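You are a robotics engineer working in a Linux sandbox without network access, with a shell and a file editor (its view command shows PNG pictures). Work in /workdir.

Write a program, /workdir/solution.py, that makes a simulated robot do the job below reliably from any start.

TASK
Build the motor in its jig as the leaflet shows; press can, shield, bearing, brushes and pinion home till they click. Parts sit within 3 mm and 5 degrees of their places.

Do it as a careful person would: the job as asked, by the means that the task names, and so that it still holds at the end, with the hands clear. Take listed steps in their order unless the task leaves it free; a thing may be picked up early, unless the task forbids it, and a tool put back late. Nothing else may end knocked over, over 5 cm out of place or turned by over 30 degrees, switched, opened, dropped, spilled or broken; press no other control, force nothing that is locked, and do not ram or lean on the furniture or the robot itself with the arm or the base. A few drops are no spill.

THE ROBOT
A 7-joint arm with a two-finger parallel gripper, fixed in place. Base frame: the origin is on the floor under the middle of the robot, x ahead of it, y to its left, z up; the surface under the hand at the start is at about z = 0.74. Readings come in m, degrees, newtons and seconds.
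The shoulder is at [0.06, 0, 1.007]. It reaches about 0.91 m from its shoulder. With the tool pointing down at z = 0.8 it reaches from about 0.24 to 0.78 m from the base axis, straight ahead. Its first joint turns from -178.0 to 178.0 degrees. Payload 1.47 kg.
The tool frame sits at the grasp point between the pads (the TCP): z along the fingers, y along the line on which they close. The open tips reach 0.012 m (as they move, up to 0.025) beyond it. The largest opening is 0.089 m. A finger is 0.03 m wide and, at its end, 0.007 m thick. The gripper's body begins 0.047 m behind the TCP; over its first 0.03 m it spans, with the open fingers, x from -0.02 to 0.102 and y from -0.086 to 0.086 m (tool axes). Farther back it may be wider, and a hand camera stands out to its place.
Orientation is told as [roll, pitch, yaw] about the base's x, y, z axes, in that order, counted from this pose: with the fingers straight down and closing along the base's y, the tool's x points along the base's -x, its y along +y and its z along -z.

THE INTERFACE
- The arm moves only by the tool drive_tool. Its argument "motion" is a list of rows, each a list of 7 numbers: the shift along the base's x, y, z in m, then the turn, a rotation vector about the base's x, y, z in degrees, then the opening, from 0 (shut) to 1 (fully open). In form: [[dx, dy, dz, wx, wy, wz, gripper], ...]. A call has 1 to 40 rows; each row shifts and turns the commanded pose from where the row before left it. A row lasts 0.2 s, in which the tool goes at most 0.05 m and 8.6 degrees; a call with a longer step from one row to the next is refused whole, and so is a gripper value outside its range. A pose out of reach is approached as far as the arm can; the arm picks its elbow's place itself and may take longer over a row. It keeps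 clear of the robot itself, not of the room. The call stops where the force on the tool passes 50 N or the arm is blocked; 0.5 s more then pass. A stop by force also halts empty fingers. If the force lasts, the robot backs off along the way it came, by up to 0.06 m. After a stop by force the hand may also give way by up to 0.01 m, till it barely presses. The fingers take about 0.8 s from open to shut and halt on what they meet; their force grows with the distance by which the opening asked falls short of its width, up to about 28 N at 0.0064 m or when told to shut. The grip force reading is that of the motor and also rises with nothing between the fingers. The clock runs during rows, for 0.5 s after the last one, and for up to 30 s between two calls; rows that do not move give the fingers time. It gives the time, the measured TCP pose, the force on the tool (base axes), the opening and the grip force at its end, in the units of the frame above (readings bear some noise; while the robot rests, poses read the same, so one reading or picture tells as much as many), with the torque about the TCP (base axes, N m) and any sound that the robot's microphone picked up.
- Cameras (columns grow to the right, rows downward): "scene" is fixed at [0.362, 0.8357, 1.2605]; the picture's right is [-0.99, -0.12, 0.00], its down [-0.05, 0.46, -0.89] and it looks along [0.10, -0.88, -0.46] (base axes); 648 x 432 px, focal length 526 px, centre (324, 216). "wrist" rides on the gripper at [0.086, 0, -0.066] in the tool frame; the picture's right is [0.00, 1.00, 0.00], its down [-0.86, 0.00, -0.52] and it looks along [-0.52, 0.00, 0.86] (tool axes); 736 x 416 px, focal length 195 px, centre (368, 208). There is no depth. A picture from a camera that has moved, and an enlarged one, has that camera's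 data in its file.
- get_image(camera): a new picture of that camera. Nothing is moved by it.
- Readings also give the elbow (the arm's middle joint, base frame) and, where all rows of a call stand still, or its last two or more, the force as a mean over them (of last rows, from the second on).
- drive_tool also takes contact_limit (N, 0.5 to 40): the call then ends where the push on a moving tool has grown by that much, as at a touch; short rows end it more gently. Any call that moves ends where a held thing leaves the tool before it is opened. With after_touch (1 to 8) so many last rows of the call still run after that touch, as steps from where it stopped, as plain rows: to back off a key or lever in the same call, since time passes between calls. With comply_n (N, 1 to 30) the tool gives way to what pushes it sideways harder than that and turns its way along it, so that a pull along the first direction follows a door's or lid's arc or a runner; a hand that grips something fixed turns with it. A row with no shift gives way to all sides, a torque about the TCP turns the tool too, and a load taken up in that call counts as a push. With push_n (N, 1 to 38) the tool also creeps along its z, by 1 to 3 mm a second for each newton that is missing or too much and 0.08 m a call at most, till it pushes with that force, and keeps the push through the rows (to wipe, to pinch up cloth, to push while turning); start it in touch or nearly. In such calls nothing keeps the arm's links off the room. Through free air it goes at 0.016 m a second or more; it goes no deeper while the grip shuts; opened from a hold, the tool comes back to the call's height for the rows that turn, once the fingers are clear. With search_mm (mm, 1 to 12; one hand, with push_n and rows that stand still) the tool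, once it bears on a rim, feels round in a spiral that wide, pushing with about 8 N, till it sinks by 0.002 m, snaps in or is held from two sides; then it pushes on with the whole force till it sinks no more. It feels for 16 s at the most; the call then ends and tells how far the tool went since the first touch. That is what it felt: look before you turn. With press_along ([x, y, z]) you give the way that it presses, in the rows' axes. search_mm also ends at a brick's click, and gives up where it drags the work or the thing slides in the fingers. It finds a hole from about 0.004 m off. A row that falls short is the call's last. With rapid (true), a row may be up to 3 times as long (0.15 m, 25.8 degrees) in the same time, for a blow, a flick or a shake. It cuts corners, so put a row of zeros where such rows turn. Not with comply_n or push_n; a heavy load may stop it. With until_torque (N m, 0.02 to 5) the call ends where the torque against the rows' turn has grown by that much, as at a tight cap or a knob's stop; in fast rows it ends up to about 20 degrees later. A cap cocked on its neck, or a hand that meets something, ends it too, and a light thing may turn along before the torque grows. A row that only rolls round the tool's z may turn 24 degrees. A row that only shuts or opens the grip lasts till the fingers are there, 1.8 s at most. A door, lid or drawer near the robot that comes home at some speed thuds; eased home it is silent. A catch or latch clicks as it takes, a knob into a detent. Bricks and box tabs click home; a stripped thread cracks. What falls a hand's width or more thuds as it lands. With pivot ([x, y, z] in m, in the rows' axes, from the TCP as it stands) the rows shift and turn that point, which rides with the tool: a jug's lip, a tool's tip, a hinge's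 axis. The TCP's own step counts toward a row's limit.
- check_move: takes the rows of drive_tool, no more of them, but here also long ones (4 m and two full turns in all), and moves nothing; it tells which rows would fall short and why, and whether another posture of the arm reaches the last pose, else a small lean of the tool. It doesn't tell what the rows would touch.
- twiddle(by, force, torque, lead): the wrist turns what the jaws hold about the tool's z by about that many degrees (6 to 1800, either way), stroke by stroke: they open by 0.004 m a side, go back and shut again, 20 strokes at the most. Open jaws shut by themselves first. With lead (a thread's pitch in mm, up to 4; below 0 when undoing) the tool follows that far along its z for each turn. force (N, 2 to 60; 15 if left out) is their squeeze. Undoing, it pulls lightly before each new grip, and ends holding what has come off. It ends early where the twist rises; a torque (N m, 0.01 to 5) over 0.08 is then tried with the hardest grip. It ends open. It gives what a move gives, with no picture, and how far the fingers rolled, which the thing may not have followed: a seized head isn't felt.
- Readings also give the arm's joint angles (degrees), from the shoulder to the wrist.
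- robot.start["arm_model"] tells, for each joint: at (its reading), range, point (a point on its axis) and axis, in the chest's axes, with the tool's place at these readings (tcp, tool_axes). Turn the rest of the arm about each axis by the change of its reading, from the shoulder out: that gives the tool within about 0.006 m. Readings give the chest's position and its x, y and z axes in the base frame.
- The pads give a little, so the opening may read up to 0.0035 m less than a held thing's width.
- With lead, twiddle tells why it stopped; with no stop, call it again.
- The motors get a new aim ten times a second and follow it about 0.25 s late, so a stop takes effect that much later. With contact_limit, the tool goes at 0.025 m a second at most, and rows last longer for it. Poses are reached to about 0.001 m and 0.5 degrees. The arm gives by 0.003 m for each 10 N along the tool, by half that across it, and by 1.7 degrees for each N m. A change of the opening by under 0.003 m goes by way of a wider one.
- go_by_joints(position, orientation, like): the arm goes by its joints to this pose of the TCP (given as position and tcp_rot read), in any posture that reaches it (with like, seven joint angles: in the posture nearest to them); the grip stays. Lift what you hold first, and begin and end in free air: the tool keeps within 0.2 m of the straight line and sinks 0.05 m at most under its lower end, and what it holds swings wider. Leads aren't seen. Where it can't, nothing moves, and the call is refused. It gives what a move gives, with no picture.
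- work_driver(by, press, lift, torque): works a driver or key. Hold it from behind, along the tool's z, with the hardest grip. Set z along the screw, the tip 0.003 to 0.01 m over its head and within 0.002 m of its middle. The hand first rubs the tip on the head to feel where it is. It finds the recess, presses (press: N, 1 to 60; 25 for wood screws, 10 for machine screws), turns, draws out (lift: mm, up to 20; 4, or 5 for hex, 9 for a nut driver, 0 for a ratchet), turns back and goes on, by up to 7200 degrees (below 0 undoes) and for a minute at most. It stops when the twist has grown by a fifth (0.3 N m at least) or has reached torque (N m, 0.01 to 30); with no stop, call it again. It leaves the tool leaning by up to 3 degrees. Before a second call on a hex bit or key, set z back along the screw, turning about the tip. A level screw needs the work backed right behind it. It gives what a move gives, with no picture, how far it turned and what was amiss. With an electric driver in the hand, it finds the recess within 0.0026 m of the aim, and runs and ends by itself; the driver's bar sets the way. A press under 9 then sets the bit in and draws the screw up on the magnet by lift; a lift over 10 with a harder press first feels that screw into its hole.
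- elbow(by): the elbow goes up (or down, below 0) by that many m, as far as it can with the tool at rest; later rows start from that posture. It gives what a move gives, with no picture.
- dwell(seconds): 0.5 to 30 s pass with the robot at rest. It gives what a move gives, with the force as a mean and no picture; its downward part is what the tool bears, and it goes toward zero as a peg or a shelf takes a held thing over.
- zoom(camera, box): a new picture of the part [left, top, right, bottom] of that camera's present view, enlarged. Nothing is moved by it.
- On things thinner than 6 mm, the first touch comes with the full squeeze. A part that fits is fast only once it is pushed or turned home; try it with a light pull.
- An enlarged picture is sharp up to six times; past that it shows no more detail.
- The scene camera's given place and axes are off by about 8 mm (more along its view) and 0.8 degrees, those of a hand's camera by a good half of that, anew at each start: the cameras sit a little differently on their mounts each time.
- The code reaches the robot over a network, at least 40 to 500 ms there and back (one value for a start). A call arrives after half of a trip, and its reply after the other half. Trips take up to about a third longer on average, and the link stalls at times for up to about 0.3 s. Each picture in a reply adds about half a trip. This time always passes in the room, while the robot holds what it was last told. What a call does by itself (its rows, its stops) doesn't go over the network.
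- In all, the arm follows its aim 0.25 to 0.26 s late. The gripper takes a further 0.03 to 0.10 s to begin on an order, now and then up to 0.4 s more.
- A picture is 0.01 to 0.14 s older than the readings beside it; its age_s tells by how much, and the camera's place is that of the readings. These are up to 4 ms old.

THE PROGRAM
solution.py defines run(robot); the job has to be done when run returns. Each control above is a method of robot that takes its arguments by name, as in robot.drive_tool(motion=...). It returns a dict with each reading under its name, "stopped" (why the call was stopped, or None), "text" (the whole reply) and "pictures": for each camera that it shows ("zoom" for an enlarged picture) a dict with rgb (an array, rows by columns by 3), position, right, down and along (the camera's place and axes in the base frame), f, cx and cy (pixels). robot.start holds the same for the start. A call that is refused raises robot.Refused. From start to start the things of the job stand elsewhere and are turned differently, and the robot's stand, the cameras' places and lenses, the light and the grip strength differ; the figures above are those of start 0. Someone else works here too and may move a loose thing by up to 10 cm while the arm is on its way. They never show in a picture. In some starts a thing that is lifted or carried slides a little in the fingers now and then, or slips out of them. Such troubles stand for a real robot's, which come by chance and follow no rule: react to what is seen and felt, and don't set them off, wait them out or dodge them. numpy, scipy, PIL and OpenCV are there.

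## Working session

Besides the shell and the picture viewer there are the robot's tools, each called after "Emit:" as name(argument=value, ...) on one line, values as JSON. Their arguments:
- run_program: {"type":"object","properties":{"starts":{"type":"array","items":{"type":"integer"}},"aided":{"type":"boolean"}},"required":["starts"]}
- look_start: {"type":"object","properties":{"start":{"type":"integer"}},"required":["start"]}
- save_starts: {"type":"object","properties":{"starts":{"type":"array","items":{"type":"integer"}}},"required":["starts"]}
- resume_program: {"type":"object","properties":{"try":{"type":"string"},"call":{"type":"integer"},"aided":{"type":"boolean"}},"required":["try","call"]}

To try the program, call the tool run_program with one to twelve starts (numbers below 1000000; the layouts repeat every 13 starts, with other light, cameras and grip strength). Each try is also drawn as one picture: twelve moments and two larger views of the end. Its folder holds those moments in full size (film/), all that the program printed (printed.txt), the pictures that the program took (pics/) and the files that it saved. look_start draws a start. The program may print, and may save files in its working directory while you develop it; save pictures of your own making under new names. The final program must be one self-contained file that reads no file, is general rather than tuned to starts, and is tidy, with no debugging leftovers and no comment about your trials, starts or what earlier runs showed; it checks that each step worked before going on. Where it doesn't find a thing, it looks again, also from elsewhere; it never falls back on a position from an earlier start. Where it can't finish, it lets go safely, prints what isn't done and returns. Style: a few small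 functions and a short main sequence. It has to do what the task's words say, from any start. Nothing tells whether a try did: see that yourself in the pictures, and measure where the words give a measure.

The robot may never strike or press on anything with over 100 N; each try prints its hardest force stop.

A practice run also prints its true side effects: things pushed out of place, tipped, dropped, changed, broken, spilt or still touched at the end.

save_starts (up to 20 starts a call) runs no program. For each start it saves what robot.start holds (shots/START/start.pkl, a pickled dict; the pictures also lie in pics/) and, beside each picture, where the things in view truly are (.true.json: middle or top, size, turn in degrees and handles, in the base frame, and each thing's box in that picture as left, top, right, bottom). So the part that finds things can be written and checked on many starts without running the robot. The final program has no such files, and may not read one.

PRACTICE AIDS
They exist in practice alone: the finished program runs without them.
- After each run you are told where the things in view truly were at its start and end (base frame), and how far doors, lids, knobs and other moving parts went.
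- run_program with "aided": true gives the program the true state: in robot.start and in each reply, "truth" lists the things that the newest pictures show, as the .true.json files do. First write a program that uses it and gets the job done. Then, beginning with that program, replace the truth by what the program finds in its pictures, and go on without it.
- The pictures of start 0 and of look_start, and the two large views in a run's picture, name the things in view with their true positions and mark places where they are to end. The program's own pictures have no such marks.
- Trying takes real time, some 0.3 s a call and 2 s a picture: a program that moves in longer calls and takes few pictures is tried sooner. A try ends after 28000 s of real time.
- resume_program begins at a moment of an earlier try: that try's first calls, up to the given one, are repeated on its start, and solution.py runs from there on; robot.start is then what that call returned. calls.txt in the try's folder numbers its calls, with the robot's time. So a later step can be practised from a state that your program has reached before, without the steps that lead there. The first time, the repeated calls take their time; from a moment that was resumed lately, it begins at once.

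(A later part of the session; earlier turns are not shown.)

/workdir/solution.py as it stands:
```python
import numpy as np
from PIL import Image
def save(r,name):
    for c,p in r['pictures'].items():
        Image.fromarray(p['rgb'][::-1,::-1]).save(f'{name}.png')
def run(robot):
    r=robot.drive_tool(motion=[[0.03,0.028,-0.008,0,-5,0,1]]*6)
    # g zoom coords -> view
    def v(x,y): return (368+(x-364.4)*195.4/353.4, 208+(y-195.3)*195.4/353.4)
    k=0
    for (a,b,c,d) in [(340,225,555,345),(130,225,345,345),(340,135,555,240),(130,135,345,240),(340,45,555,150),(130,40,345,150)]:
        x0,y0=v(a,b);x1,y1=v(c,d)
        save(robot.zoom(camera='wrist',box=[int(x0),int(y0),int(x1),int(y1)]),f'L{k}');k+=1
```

View /workdir/pics/leaf.png

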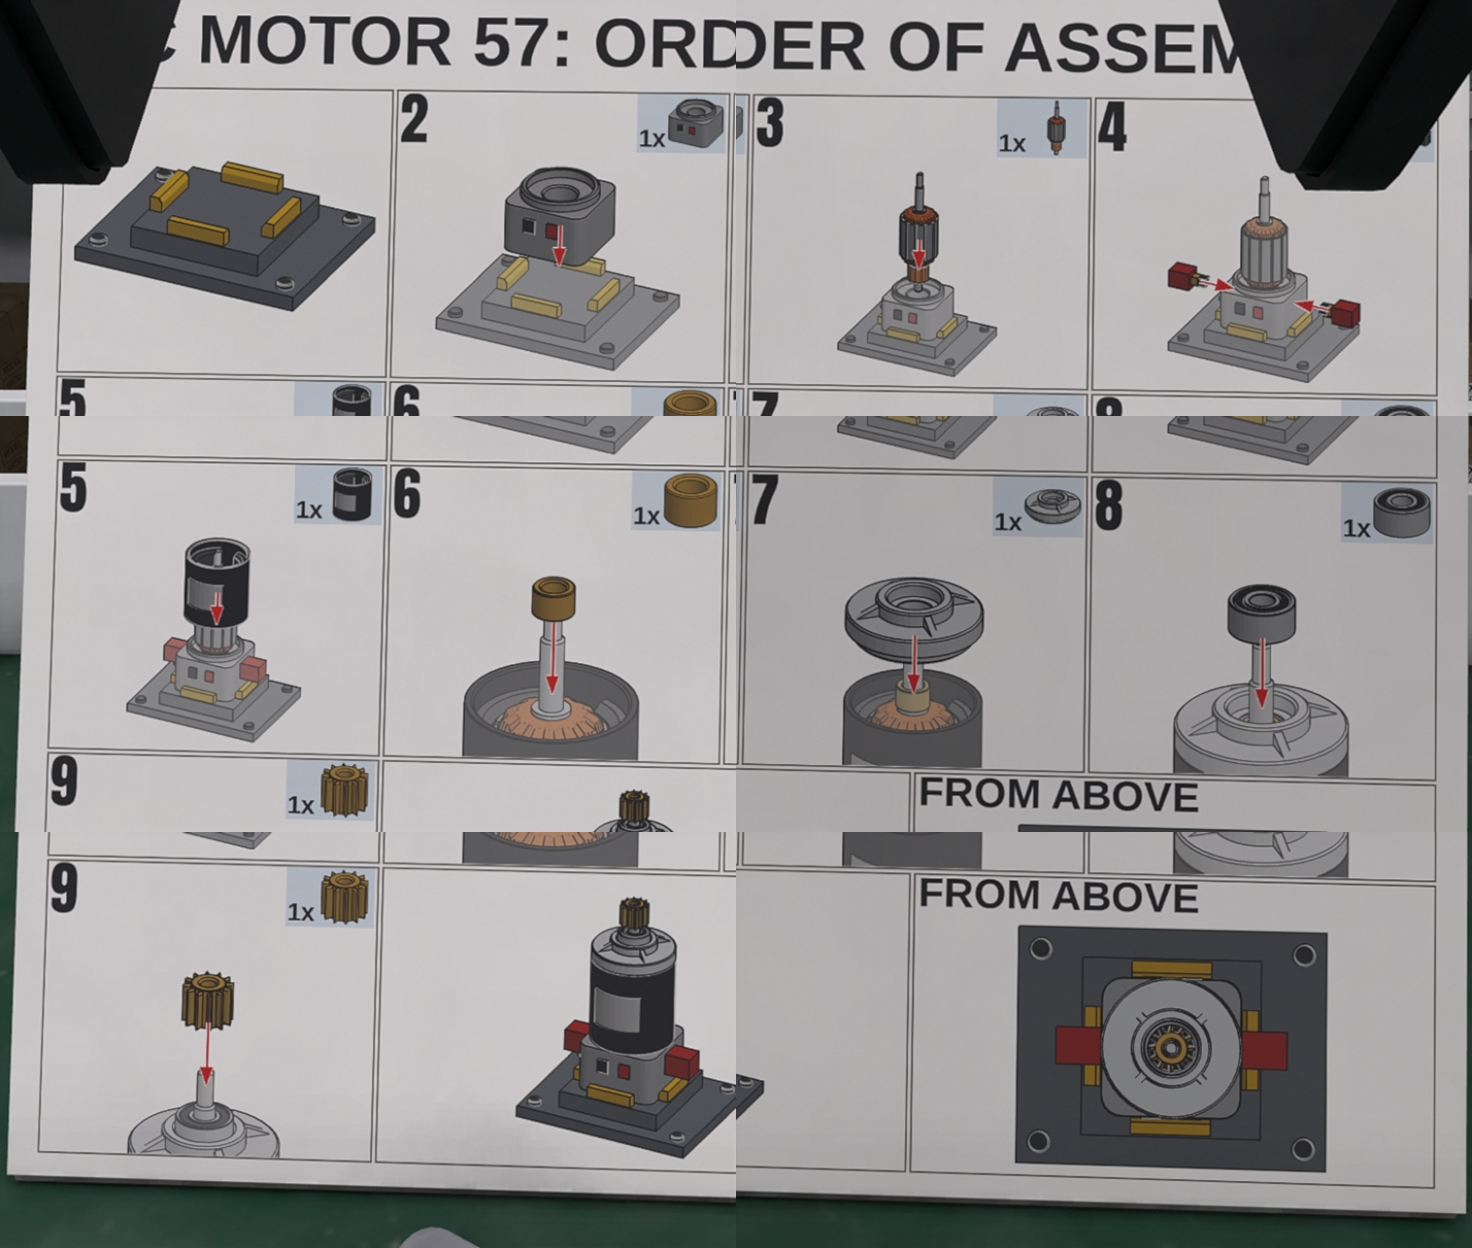

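```bash
cd /workdir
cat > lib0.py <<'E'
import numpy as np, pickle
from scipy.spatial.transform import Rotation as Rot
R0=np.diag([-1.,1,-1])
def ori(r=0,p=0,y=0): return Rot.from_euler('xyz',[r,p,y],degrees=True).as_matrix()@R0
class A:
    def __init__(s,robot):
        s.r=robot; s.last=robot.start; s.g=s.last['width']/0.0887 if s.last['width']>0.085 else 0; s.g=min(1,s.g); s.pics=[]
    @property
    def p(s): return np.array(s.last['position'])
    @property
    def R(s): return ori(*s.last['tcp_rot'])
    def show(s,tag=''):
        r=s.last
        extra=[l for l in r['text'].split('\n') if l.split(':')[0] not in ('clock','position','tcp_rot','wrist_force','ft_torque','width','grasp_force','joint angles','elbow','chest position','chest axes',"joints allow a turn about the tool's z of")]
        print(tag,r['clock'],r['position'],r['tcp_rot'],'F',r['wrist_force'],'T',r['ft_torque'],'w',r['width'],r['grasp_force'],r['stopped'],extra)
    def drive(s,rows,tag='',**k):
        s.last=s.r.drive_tool(motion=[[float(x) for x in r] for r in rows],**k); s.show(tag); return s.last
    def go(s,p=None,R=None,g=None,step=0.04,tag='',still=0,**k):
        p=s.p if p is None else np.array(p,float); R=s.R if R is None else R
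        if g is not None: s.g=g
        d=p-s.p; w=Rot.from_matrix(R@s.R.T).as_rotvec(degrees=True)
        n=int(max(1,np.ceil(np.linalg.norm(d)/step),np.ceil(np.linalg.norm(w)/8)))
        rows=[[*(d/n),*(w/n),s.g]]*n+[[0]*6+[s.g]]*still
        for i in range(0,len(rows),40):
            s.drive(rows[i:i+40],tag,**k)
            if s.last['stopped']: break
        return s.last
    def grip(s,g,tag='grip'):
        s.g=g; return s.drive([[0]*6+[g]]*2,tag)
    def cam(s):
        R=s.R; c=s.p+R@[0.086,0,-0.066]
        return c,np.array([R@[0,1,0],R@[-0.8563,0,-0.5166],R@[-0.5166,0,0.8563]])
    def zoom(s,P,rad,name='',camera='wrist'):
        if camera=='wrist': c,M=s.cam(); f,cx,cy=195.4,368,208
        else:
            q=s.r.start['pictures']['scene'] if 'scene' in s.r.start['pictures'] else s.scene
            c=q['position'];M=np.array([q['right'],q['down'],q['along']]);f,cx,cy=q['f'],q['cx'],q['cy']
        v=M@(np.array(P)-c); u=f*v[0]/v[2]+cx; w=f*v[1]/v[2]+cy; h=max(f*rad/v[2],cy/6)
        b=[max(0,u-h),max(0,w-h),min(2*cx,u+h),min(2*cy,w+h)]
        r=s.r.zoom(camera=camera,box=[int(round(x)) for x in b])
        q=r['pictures']['zoom']; q['name']=name; q['tcp']=s.p; q['rot']=s.last['tcp_rot']; s.pics.append(q); return r
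    def save(s): pickle.dump(s.pics,open('pics.pkl','wb'))
E
cat > exp.py <<'E'
def run(robot):
    a=A(robot)
    T={t['name']:np.array(t['centre']) for t in robot.start['truth']}
    jig=np.array([0.54,0.135,0.755])
    for y,pt in ((0,0),(70,0),(-70,0),(0,25),(0,-25),(140,0)):
        R=ori(0,pt,y); d=R@[-0.3,0,0.95]
        a.go(jig-0.22*d-R@[0.086,0,-0.066],R,still=2)
        a.zoom(jig,0.085,f'jig')
    for n,rad in (('brush end cap',0.045),('wound armature',0.075),('motor can',0.05),('front shield',0.04),('brass spacer',0.02),('front bearing',0.02),('brush cartridge',0.025),('motor pinion',0.02),('stand',0.06)):
        c=T.get(n,np.array([0.54,0.335,0.756]))
        for y,off in ((0,0.0),(0,0.12),(80,0.12)):
            R=ori(0,0,y); cam=c+R@[off,0,0]; cam[2]=0.91
            a.go(cam-R@[0.086,0,-0.066],R,still=2)
            a.zoom(c,rad,n)
    a.save()
E
cat lib0.py exp.py > solution.py
```

```text
(no output)
```

Emit:
run_program(starts=[1], aided=true)

```text
start 1: the program ran to its end; ended at 89 s after 66 calls; force stops 0; side effects: none; picture: runs/004_start1/film.png
truly, at the start (base frame, m): brush end cap middle [0.457, 0.281, 0.76], turned -123.0 degrees; wound armature middle [0.662, 0.245, 0.759], turned -165.0 degrees; brass spacer middle [0.506, -0.155, 0.745], turned 3.0 degrees; motor can middle [0.425, 0.067, 0.77], turned 136.0 degrees; front shield middle [0.675, 0.088, 0.749], turned -140.0 degrees; front bearing middle [0.381, 0.174, 0.745], turned -145.0 degrees; brush cartridge middle [0.607, 0.007, 0.747], turned 13.0 degrees; brush cartridge middle [0.586, -0.087, 0.747], turned -2.0 degrees; motor pinion middle [0.547, 0.045, 0.748], turned 100.0 degrees
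truly, at the end (base frame, m): brush end cap middle [0.457, 0.281, 0.76], turned -123.0 degrees; wound armature middle [0.662, 0.245, 0.759], turned -165.0 degrees; brass spacer middle [0.506, -0.155, 0.745], turned 3.0 degrees; motor can middle [0.425, 0.067, 0.77], turned 136.0 degrees; front shield middle [0.675, 0.088, 0.749], turned -140.0 degrees; front bearing middle [0.381, 0.174, 0.745], turned -145.0 degrees; brush cartridge middle [0.607, 0.007, 0.747], turned 13.0 degrees; brush cartridge middle [0.586, -0.087, 0.747], turned -2.0 degrees; motor pinion middle [0.547, 0.045, 0.748], turned 100.0 degrees; armature stand middle [0.54, 0.385, 0.756], turned -90.0 degrees
1, 0.03] w 0.0889 0.1 None ['mean force: [-0.07, -0.43, -0.22]']
 55.0 [0.4734, -0.1548, 0.8443] [0.0, -0.1, -0.3] F [0.1, 0.0, -0.5] T [0.04, 0.03, 0.03] w 0.0889 0.1 None ['mean force: [-0.24, 0.37, 0.0]']
 56.9 [0.4808, -0.1649, 0.843] [0.1, 0.0, 24.9] F [0.1, -0.7, 0.3] T [0.03, 0.0, 0.0] w 0.0889 0.1 None ['out of reach, approached as far as the arm can: row 4 (row 4: joint 7 at its end (1 is at the shoulder); short by 0.002 m and 4.0 degrees)']
 60.0 [0.4666, 0.1729, 0.8443] [-0.1, -0.2, -0.2] F [0.1, -0.2, -0.6] T [0.01, -0.02, 0.02] w 0.0889 0.0 None ['mean force: [0.18, 0.58, -0.07]']
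 62.0 [0.3487, 0.1733, 0.8434] [-0.2, 0.3, -0.1] F [0.4, -0.2, 0.6] T [-0.04, 0.03, 0.01] w 0.0889 0.1 None ['mean force: [-0.53, 0.33, 0.01]']
 65.7 [0.3722, 0.144, 0.8449] [0.0, 0.3, 78.0] F [0.0, -0.3, -0.4] T [0.01, 0.0, 0.01] w 0.0889 0.1 None ['mean force: [0.05, -1.15, -0.1]']
 69.0 [0.6752, -0.0856, 0.8443] [0.1, -0.2, 0.0] F [-0.2, 0.7, -1.1] T [0.0, 0.0, 0.0] w 0.0889 0.0 None ['mean force: [0.46, -0.58, -0.07]']
 71.2 [0.5512, -0.0887, 0.8431] [0.1, -0.2, 0.1] F [0.3, 0.3, -0.4] T [0.01, 0.0, -0.02] w 0.0889 0.1 None ['mean force: [-0.45, 0.23, 0.01]']
 73.2 [0.5614, -0.1005, 0.8438] [0.0, 0.1, 30.3] F [0.5, 0.3, -0.1] T [-0.02, -0.02, -0.01] w 0.0889 0.1 None ['out of reach, approached as far as the arm can: row 5 (row 5: joint 7 at its end (1 is at the shoulder); short by 0.005 m and 8.0 degrees)']
 75.6 [0.6319, 0.0441, 0.8434] [0.0, 0.0, 0.1] F [-0.1, 0.6, 0.2] T [-0.02, -0.01, 0.0] w 0.0889 0.0 None ['mean force: [0.38, 0.32, 0.34]']
 77.6 [0.5136, 0.0454, 0.8429] [0.0, 0.0, 0.1] F [0.0, -0.2, -0.3] T [0.03, 0.01, 0.01] w 0.0889 0.1 None ['mean force: [-0.68, 0.26, 0.01]']
 80.0 [0.5295, 0.0263, 0.8456] [0.2, 0.1, 48.1] F [-0.7, 0.2, 0.0] T [0.01, 0.0, -0.04] w 0.0889 0.0 None ['out of reach, approached as far as the arm can: row 7 (row 7: joint 7 at its end (1 is at the shoulder); short by 0.005 m and 8.0 degrees)']
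 83.2 [0.6251, 0.3326, 0.8444] [-0.2, 0.0, -0.2] F [-0.2, 0.4, 0.7] T [0.01, -0.02, 0.01] w 0.0889 0.1 None ['mean force: [0.53, 0.34, -0.17]']
 85.2 [0.5062, 0.3353, 0.8428] [-0.1, 0.0, -0.1] F [0.5, -0.6, 0.0] T [-0.01, -0.01, 0.0] w 0.0889 0.0 None ['mean force: [-0.65, -0.04, -0.09]']
 88.3 [0.5302, 0.3067, 0.8446] [0.1, -0.1, 70.2] F [-0.3, 0.3, 0.0] T [-0.02, 0.01, -0.02] w 0.0889 0.1 None ['out of reach, approached as far as the arm can: row 11 (row 11: joint 7 at its end (1 is at the shoulder); short by 0.004 m and 7.0 degrees)']
```

```bash
cd /workdir; head -14 runs/004_start1/printed.txt | cut -c1-260; python3 - <<'E'
from PIL import Image
import pickle
P=pickle.load(open('runs/004_start1/pics.pkl','rb'))
def mont(idx,name,cols=3):
    W=Image.new('RGB',(cols*500,416*((len(idx)+cols-1)//cols)))
    for k,i in enumerate(idx):
        W.paste(Image.fromarray(P[i]['rgb']).crop((118,0,618,416)),((k%cols)*500,(k//cols)*416))
    W.save(name)
mont(range(6,18),'pics/m1.png'); mont(range(18,30),'pics/m2.png'); mont([0,1,2,3,4,5,30,31,32],'pics/m3.png')
E
```

```text
 2.2 [0.5617, 0.1348, 0.8987] [0.0, 0.0, 0.0] F [0.4, 0.3, 0.0] T [-0.03, -0.01, -0.01] w 0.0889 0.1 None ['mean force: [0.66, 0.26, -0.44]']
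 5.0 [0.5463, 0.1509, 0.8969] [0.2, -0.1, 59.7] F [0.0, 0.2, 0.0] T [0.0, 0.03, 0.01] w 0.0889 0.0 None ['out of reach, approached as far as the arm can: row 9 (row 9: joint 7 at its end (1 is at the shoulder); short by 0.003 m and 8.0 degrees)']
 9.8 [0.546, 0.1165, 0.8978] [-0.1, 0.2, -70.2] F [0.0, -0.4, -0.3] T [-0.01, -0.02, 0.0] w 0.0889 0.0 None ['mean force: [0.05, -0.12, -0.48]']
 13.2 [0.6199, 0.1349, 0.8764] [0.2, 24.9, 0.0] F [0.4, 0.3, 1.1] T [-0.03, -0.01, -0.01] w 0.0889 0.0 None ['mean force: [0.13, -0.03, -0.14]']
 16.0 [0.4963, 0.1357, 0.8938] [-0.2, -25.0, 0.0] F [-0.6, -0.5, -0.1] T [0.02, 0.04, 0.04] w 0.0889 0.0 None ['mean force: [-0.27, 0.1, -0.25]']
 18.8 [0.5096, 0.1408, 0.8944] [-8.8, -14.1, 63.9] F [0.3, -0.2, 0.5] T [-0.01, 0.0, -0.01] w 0.0889 0.0 None ['out of reach, approached as far as the arm can: row 9 (row 9: joint 7 at its end (1 is at the shoulder); short by 0.002 m and 8.0 degrees)']
 22.0 [0.5436, 0.2807, 0.8455] [-0.4, 0.1, 0.0] F [0.4, -0.6, 0.0] T [-0.04, 0.01, -0.01] w 0.0889 0.0 None ['mean force: [-0.05, 0.39, -0.23]']
 24.2 [0.4214, 0.2814, 0.8432] [0.1, -0.1, 0.0] F [-1.0, -0.1, 0.1] T [0.02, -0.02, -0.01] w 0.0889 0.0 None ['mean force: [-0.45, 0.05, 0.15]']
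 27.8 [0.4512, 0.2483, 0.8443] [0.1, 0.0, 77.4] F [-0.1, 0.6, 0.6] T [0.01, -0.04, 0.01] w 0.0889 0.0 None ['mean force: [0.14, -0.1, -0.07]']
 30.8 [0.7182, 0.2448, 0.8441] [0.2, -0.1, 8.0] F [0.5, 0.4, 0.4] T [0.01, 0.0, 0.0] w 0.0889 0.0 None ['out of reach, approached as far as the arm can: row 10 (row 10: joint 1 at its end (1 is at the shoulder); short by 0.03 m and 8.0 degrees)']
 32.8 [0.6289, 0.2453, 0.8439] [-0.2, 0.1, 0.2] F [0.0, 0.9, 0.1] T [-0.01, 0.02, -0.02] w 0.0889 0.1 None ['mean force: [-0.71, -0.27, 0.01]']
 35.3 [0.646, 0.2244, 0.844] [0.1, 0.1, 50.8] F [-0.5, 0.2, 0.1] T [0.02, 0.0, -0.02] w 0.0889 0.0 None ['out of reach, approached as far as the arm can: row 7 (row 7: joint 7 at its end (1 is at the shoulder); short by 0.003 m and 5.0 degrees)']
 38.0 [0.5102, 0.0653, 0.8446] [0.0, -0.4, -0.3] F [-0.3, 0.5, -0.5] T [0.03, 0.0, -0.01] w 0.0889 0.1 None ['mean force: [-0.29, -0.29, 0.24]']
 40.0 [0.3893, 0.0663, 0.8447] [0.0, 0.4, 0.2] F [0.3, -0.2, -0.4] T [0.01, 0.04, -0.02] w 0.0889 0.0 None ['mean force: [-0.81, 0.09, 0.12]']
```

View /workdir/pics/m1.png

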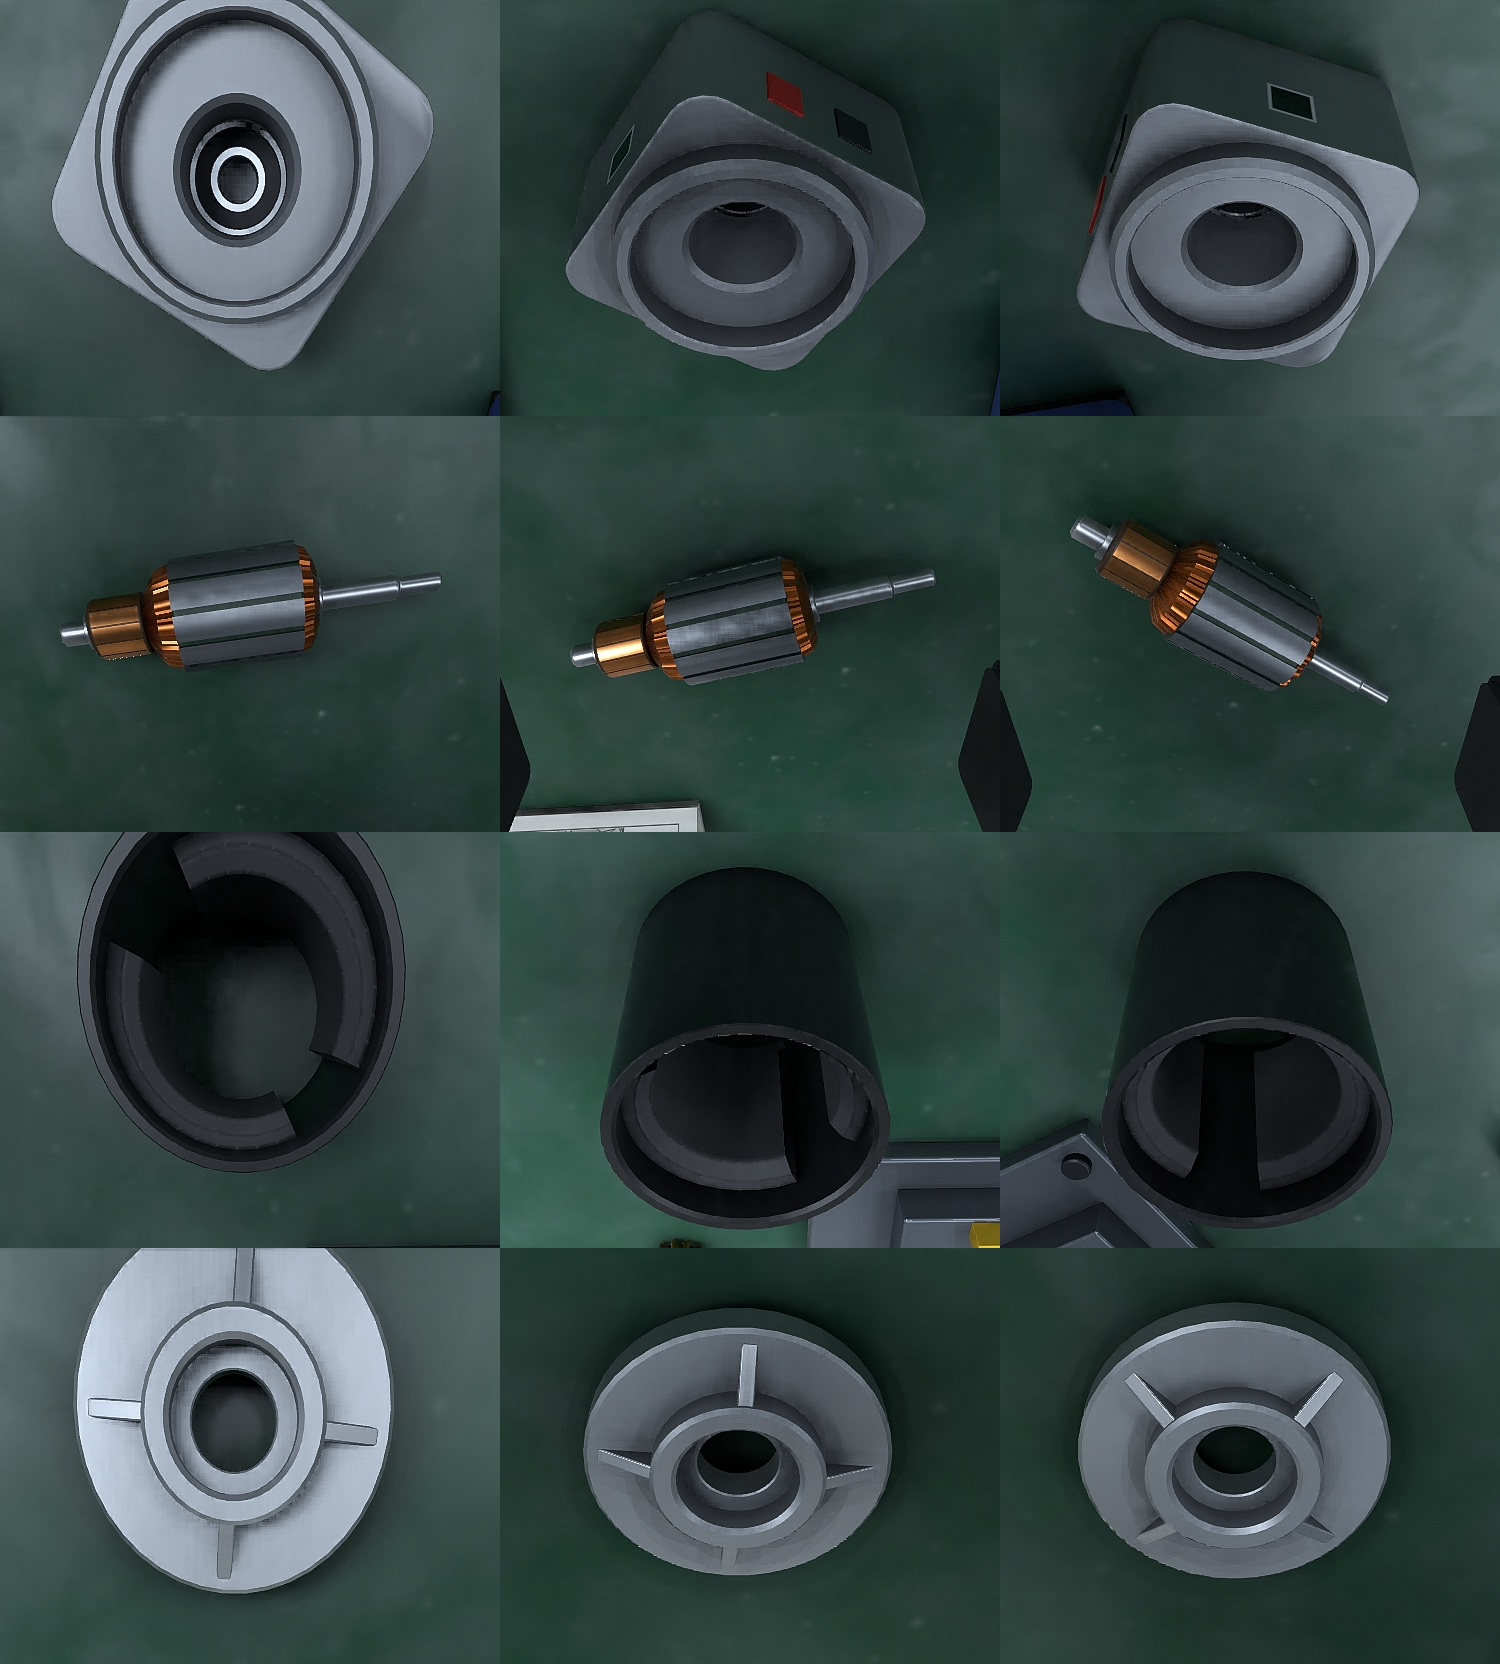

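View /workdir/pics/m2.png

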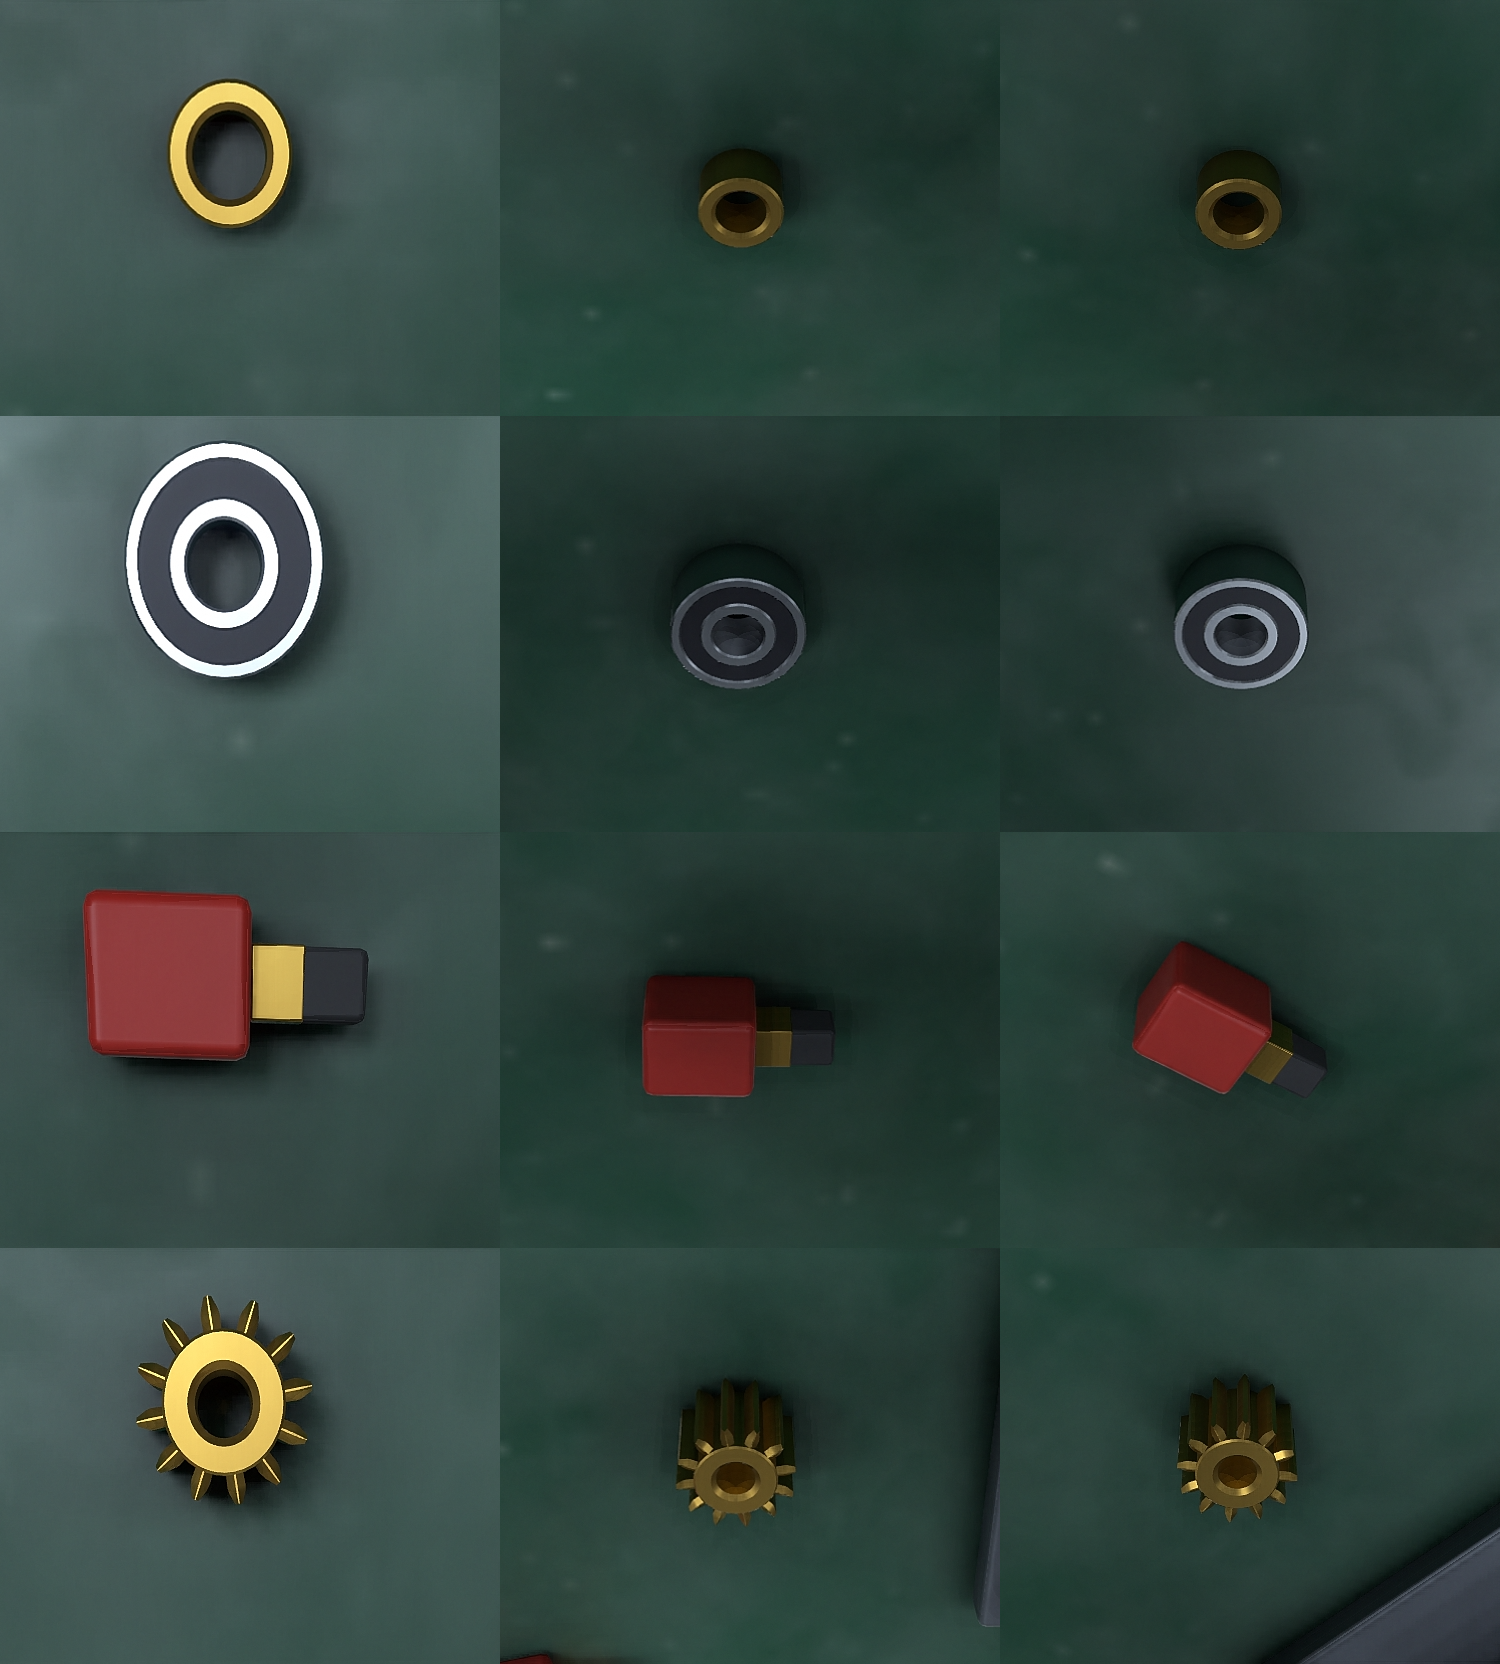

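View /workdir/pics/m3.png

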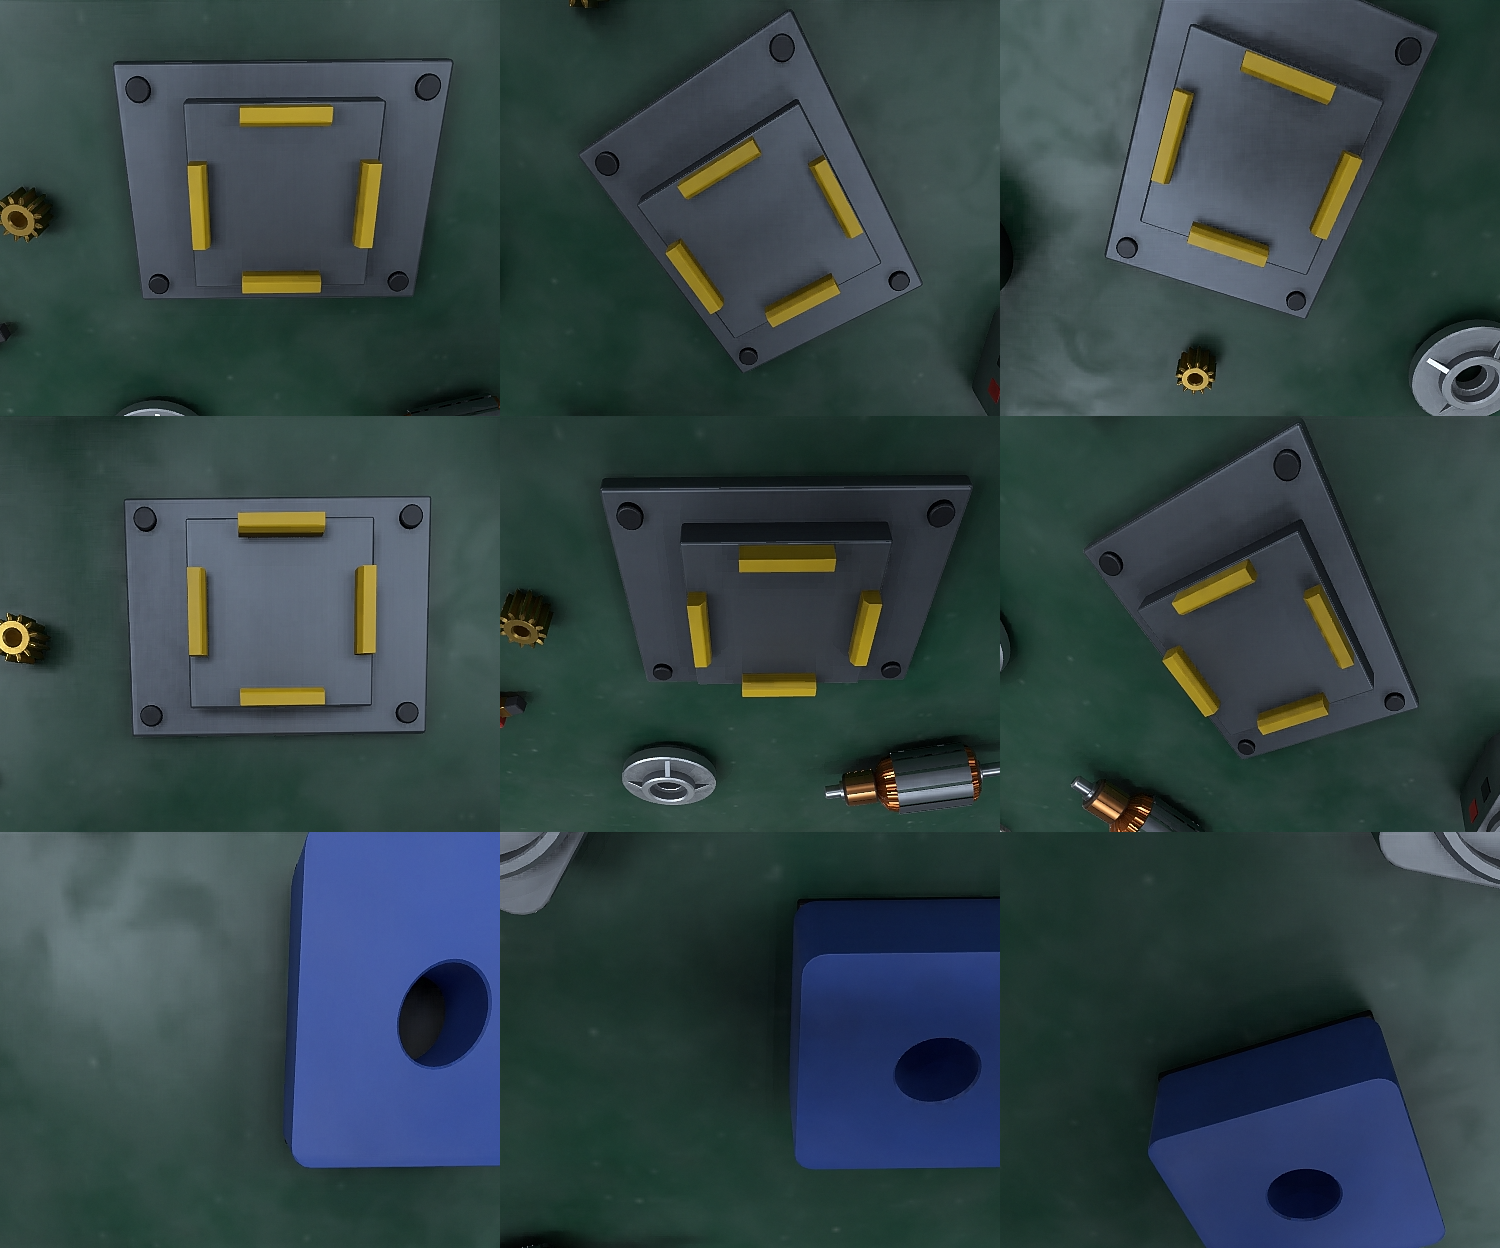

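```bash
cd /workdir; mkdir -p dev; cat > dev/tri0.py <<'E'
import pickle,numpy as np
from scipy.optimize import least_squares
from scipy.spatial.transform import Rotation as Rot
P=pickle.load(open('/workdir/runs/004_start1/pics.pkl','rb'))
# screw-top centres and base plate corners (montage coords)
obs={0:dict(s1=(138,89),s2=(428,86),s3=(398,281),s4=(158,284),c1=(114,64),c2=(453,61),c3=(413,295),c4=(143,298),r1=(185,103),r2=(385,101),r4=(196,287),r3=(365,285)),
1:dict(s1=(606,163),s2=(782,47),s3=(899,281),s4=(748,356),c1=(580,155),c2=(791,12),c3=(921,285),c4=(744,372),r1=(639,204),r2=(798,103),r3=(880,263),r4=(735,338)),
2:dict(s2=(1408,50),s3=(1296,301),s4=(1127,247),c2=(1437,33),c3=(1305,318),c4=(1105,257),r1=(1190,28),r2=(1382,101),r3=(1306,273),r4=(1141,220)),
3:dict(s1=(144,518),s2=(411,516),s3=(407,712),s4=(151,715),c1=(125,500),c2=(431,497),c3=(425,730),c4=(134,734),r1=(186,519),r2=(373,517),r3=(371,704),r4=(191,706)),
4:dict(s1=(629,517),s2=(941,514),s3=(891,670),s4=(662,672),c1=(601,490),c2=(972,486),r1=(681,544),r2=(891,541)),
5:dict(s1=(1109,564),s2=(1287,465),s3=(1394,702),s4=(1246,748),c1=(1084,553),c4=(1244,759),c3=(1418,706),r1=(1139,609),r2=(1298,531),r3=(1374,688))}
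names=sorted({k for o in obs.values() for k in o})
def res(x):
    r=[]
    for i,o in obs.items():
        q=P[i];M=np.array([q['right'],q['down'],q['along']])
        for k,(u,v) in o.items():
            X=x[6+3*names.index(k):][:3]
            c=Rot.from_rotvec(x[3:6]).apply(M@(X-q['position'])-x[:3])
            r+=[q['f']*c[0]/c[2]+q['cx']-(u-500*(i%3)+118+.5),q['f']*c[1]/c[2]+q['cy']-(v-416*(i//3)+.5)]
    return r
s=least_squares(res,np.r_[np.zeros(6),np.tile([.54,.135,.75],len(names))],x_scale=1e-3,loss='soft_l1')
print(s.x[:3]*1e3,np.degrees(s.x[3:6]),np.std(s.fun))
for i,k in enumerate(names): print(k,np.round(s.x[6+3*i:][:3]*1e3,1))
for q in P[:8]: print(q['f'],q['cx'],q['cy'],q['age_s'])
E
python3 dev/tri0.py
```

```text
[ -14.90733462 -275.81031657  156.57832707] [ 90.58301469  -2.83991778 -11.35161951] 33.082943093385886
c1 [574.8  59.  697. ]
c2 [555.4 197.3 717.8]
c3 [504.1 166.4 811. ]
c4 [532.5  51.1 795.1]
r1 [578.6  78.5 724.9]
r2 [555.2 167.5 728.6]
r3 [521.3 151.6 795.3]
r4 [550.   72.8 794.9]
s1 [575.9  66.4 707.7]
s2 [560.2 187.6 710.1]
s3 [512.8 162.7 803.5]
s4 [535.   59.2 788.9]
521.1 368.0 338.7 0.117
524.5 376.1 327.4 0.131
521.1 365.3 330.7 0.111
521.1 368.0 338.7 0.104
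524.5 369.3 332.8 0.118
508.1 388.8 343.2 0.122
597.7 363.4 572.0 0.117
874.1 370.2 85.0 0.108
```

```bash
cd /workdir; sed -i 's/r+=\[q/r+=[q/; s/    return r$/    return r+list(x[:3]*20)+list(x[3:6]*10)/; s/,loss=.soft_l1.//' dev/tri0.py; python3 dev/tri0.py; python3 -c "
import pickle
P=pickle.load(open('/workdir/runs/004_start1/pics.pkl','rb'))
for q in P[:6]: print(q['position'],q['right'],q['down'],q['along'],q['tcp'],q['rot'])"
```

```text
[ -13.56531013 -274.95264161  143.78478954] [90.20779342  2.76191548  4.3825629 ] 26.988073289712727
c1 [570.6  55.  729.3]
c2 [558.  197.  705.1]
c3 [506.5 193.7 802. ]
c4 [508.2  78.8 812. ]
r1 [551.4  75.5 739. ]
r2 [552.9 172.9 728.1]
r3 [516.9 174.8 795.2]
r4 [513.8  92.1 804.4]
s1 [569.6  65.4 736.1]
s2 [560.9 186.9 714.7]
s3 [513.4 187.2 796.9]
s4 [513.6  82.9 805.3]
521.1 368.0 338.7 0.117
524.5 376.1 327.4 0.131
521.1 365.3 330.7 0.111
521.1 368.0 338.7 0.104
524.5 369.3 332.8 0.118
508.1 388.8 343.2 0.122
597.7 363.4 572.0 0.117
874.1 370.2 85.0 0.108
[0.4749 0.1349 0.965 ] [2.e-04 1.e+00 4.e-04] [ 8.566e-01 -4.000e-04  5.160e-01] [ 5.160e-01  2.000e-04 -8.566e-01] [0.5617 0.1348 0.8987] [0.0, 0.0, 0.0]
[0.5025 0.0762 0.9631] [-0.8638  0.5038  0.0041] [0.4332 0.7384 0.5169] [ 0.2574  0.4483 -0.856 ] [0.5463 0.1509 0.8969] [0.2, -0.1, 59.7]
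[0.5167 0.1973 0.9645] [ 0.9409  0.3386 -0.0033] [ 0.2922 -0.8072  0.5129] [ 0.171  -0.4836 -0.8584] [0.546  0.1165 0.8978] [-0.1, 0.2, -70.2]
[0.5692 0.1346 0.9728] [0.0013 1.     0.0039] [ 0.9943 -0.0017  0.1072] [ 0.1072  0.0038 -0.9943] [0.6199 0.1349 0.8764] [0.2, 24.9, 0.0]
[0.39   0.1359 0.9176] [ 6.e-04  1.e+00 -2.e-03] [0.5597 0.0015 0.8286] [ 0.8286 -0.0016 -0.5597] [0.4963 0.1357 0.8938] [-0.2, -25.0, 0.0]
[0.4562 0.0558 0.937 ] [-0.8715  0.468  -0.1462] [0.2412 0.6687 0.7033] [ 0.4269  0.5777 -0.6957] [0.5096 0.1408 0.8944] [-8.8, -14.1, 63.9]
```

```bash
cd /workdir; sed -i 's/list(x\[:3\]\*20)+list(x\[3:6\]\*10)/list(x[:3]*W)+list(x[3:6]*W)/; s/^s=least_squares(\(.*\))$/W=1e5;s=least_squares(\1);W=20;s=least_squares(res,s.x,x_scale=1e-3)/' dev/tri0.py; python3 dev/tri0.py | head -13
```

```text
[ -13.44831105 -274.44601488  143.54630882] [90.13351959  2.80091849  4.41262157] 27.08994426919138
c1 [570.5  55.  729.5]
c2 [558.  196.9 705.2]
c3 [506.6 193.7 801.9]
c4 [508.2  79.  812. ]
r1 [551.3  75.6 739.1]
r2 [552.8 172.8 728.2]
r3 [517.  174.8 795.1]
r4 [513.8  92.2 804.5]
s1 [569.5  65.5 736.2]
s2 [560.9 186.8 714.8]
s3 [513.5 187.1 796.9]
s4 [513.6  83.1 805.3]
```

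```bash
cd /workdir; sed -i 's/^names=sorted/for i,sh in ((1,-1),(2,1),(5,-1)): obs[i]={k[0]+str((int(k[1])-1+sh)%4+1):v for k,v in obs[i].items()}\nnames=sorted/' dev/tri0.py; python3 dev/tri0.py | head -13
```

```text
[1.18502118 1.40965965 7.82583485] [ 0.05830405 -0.22364723 -0.53323122] 0.6147354094282333
c1 [492.4  89.  747.6]
c2 [492.3 211.1 746.8]
c3 [585.6 211.3 747.1]
c4 [586.   89.2 747.7]
r1 [504.  114.4 759.3]
r2 [503.8 184.8 759.8]
r3 [574.3 185.4 759.8]
r4 [574.6 114.6 758.4]
s1 [500.4  96.9 749.7]
s2 [500.3 202.6 749.7]
s3 [578.  202.8 749.5]
s4 [578.4  96.8 749.5]
```

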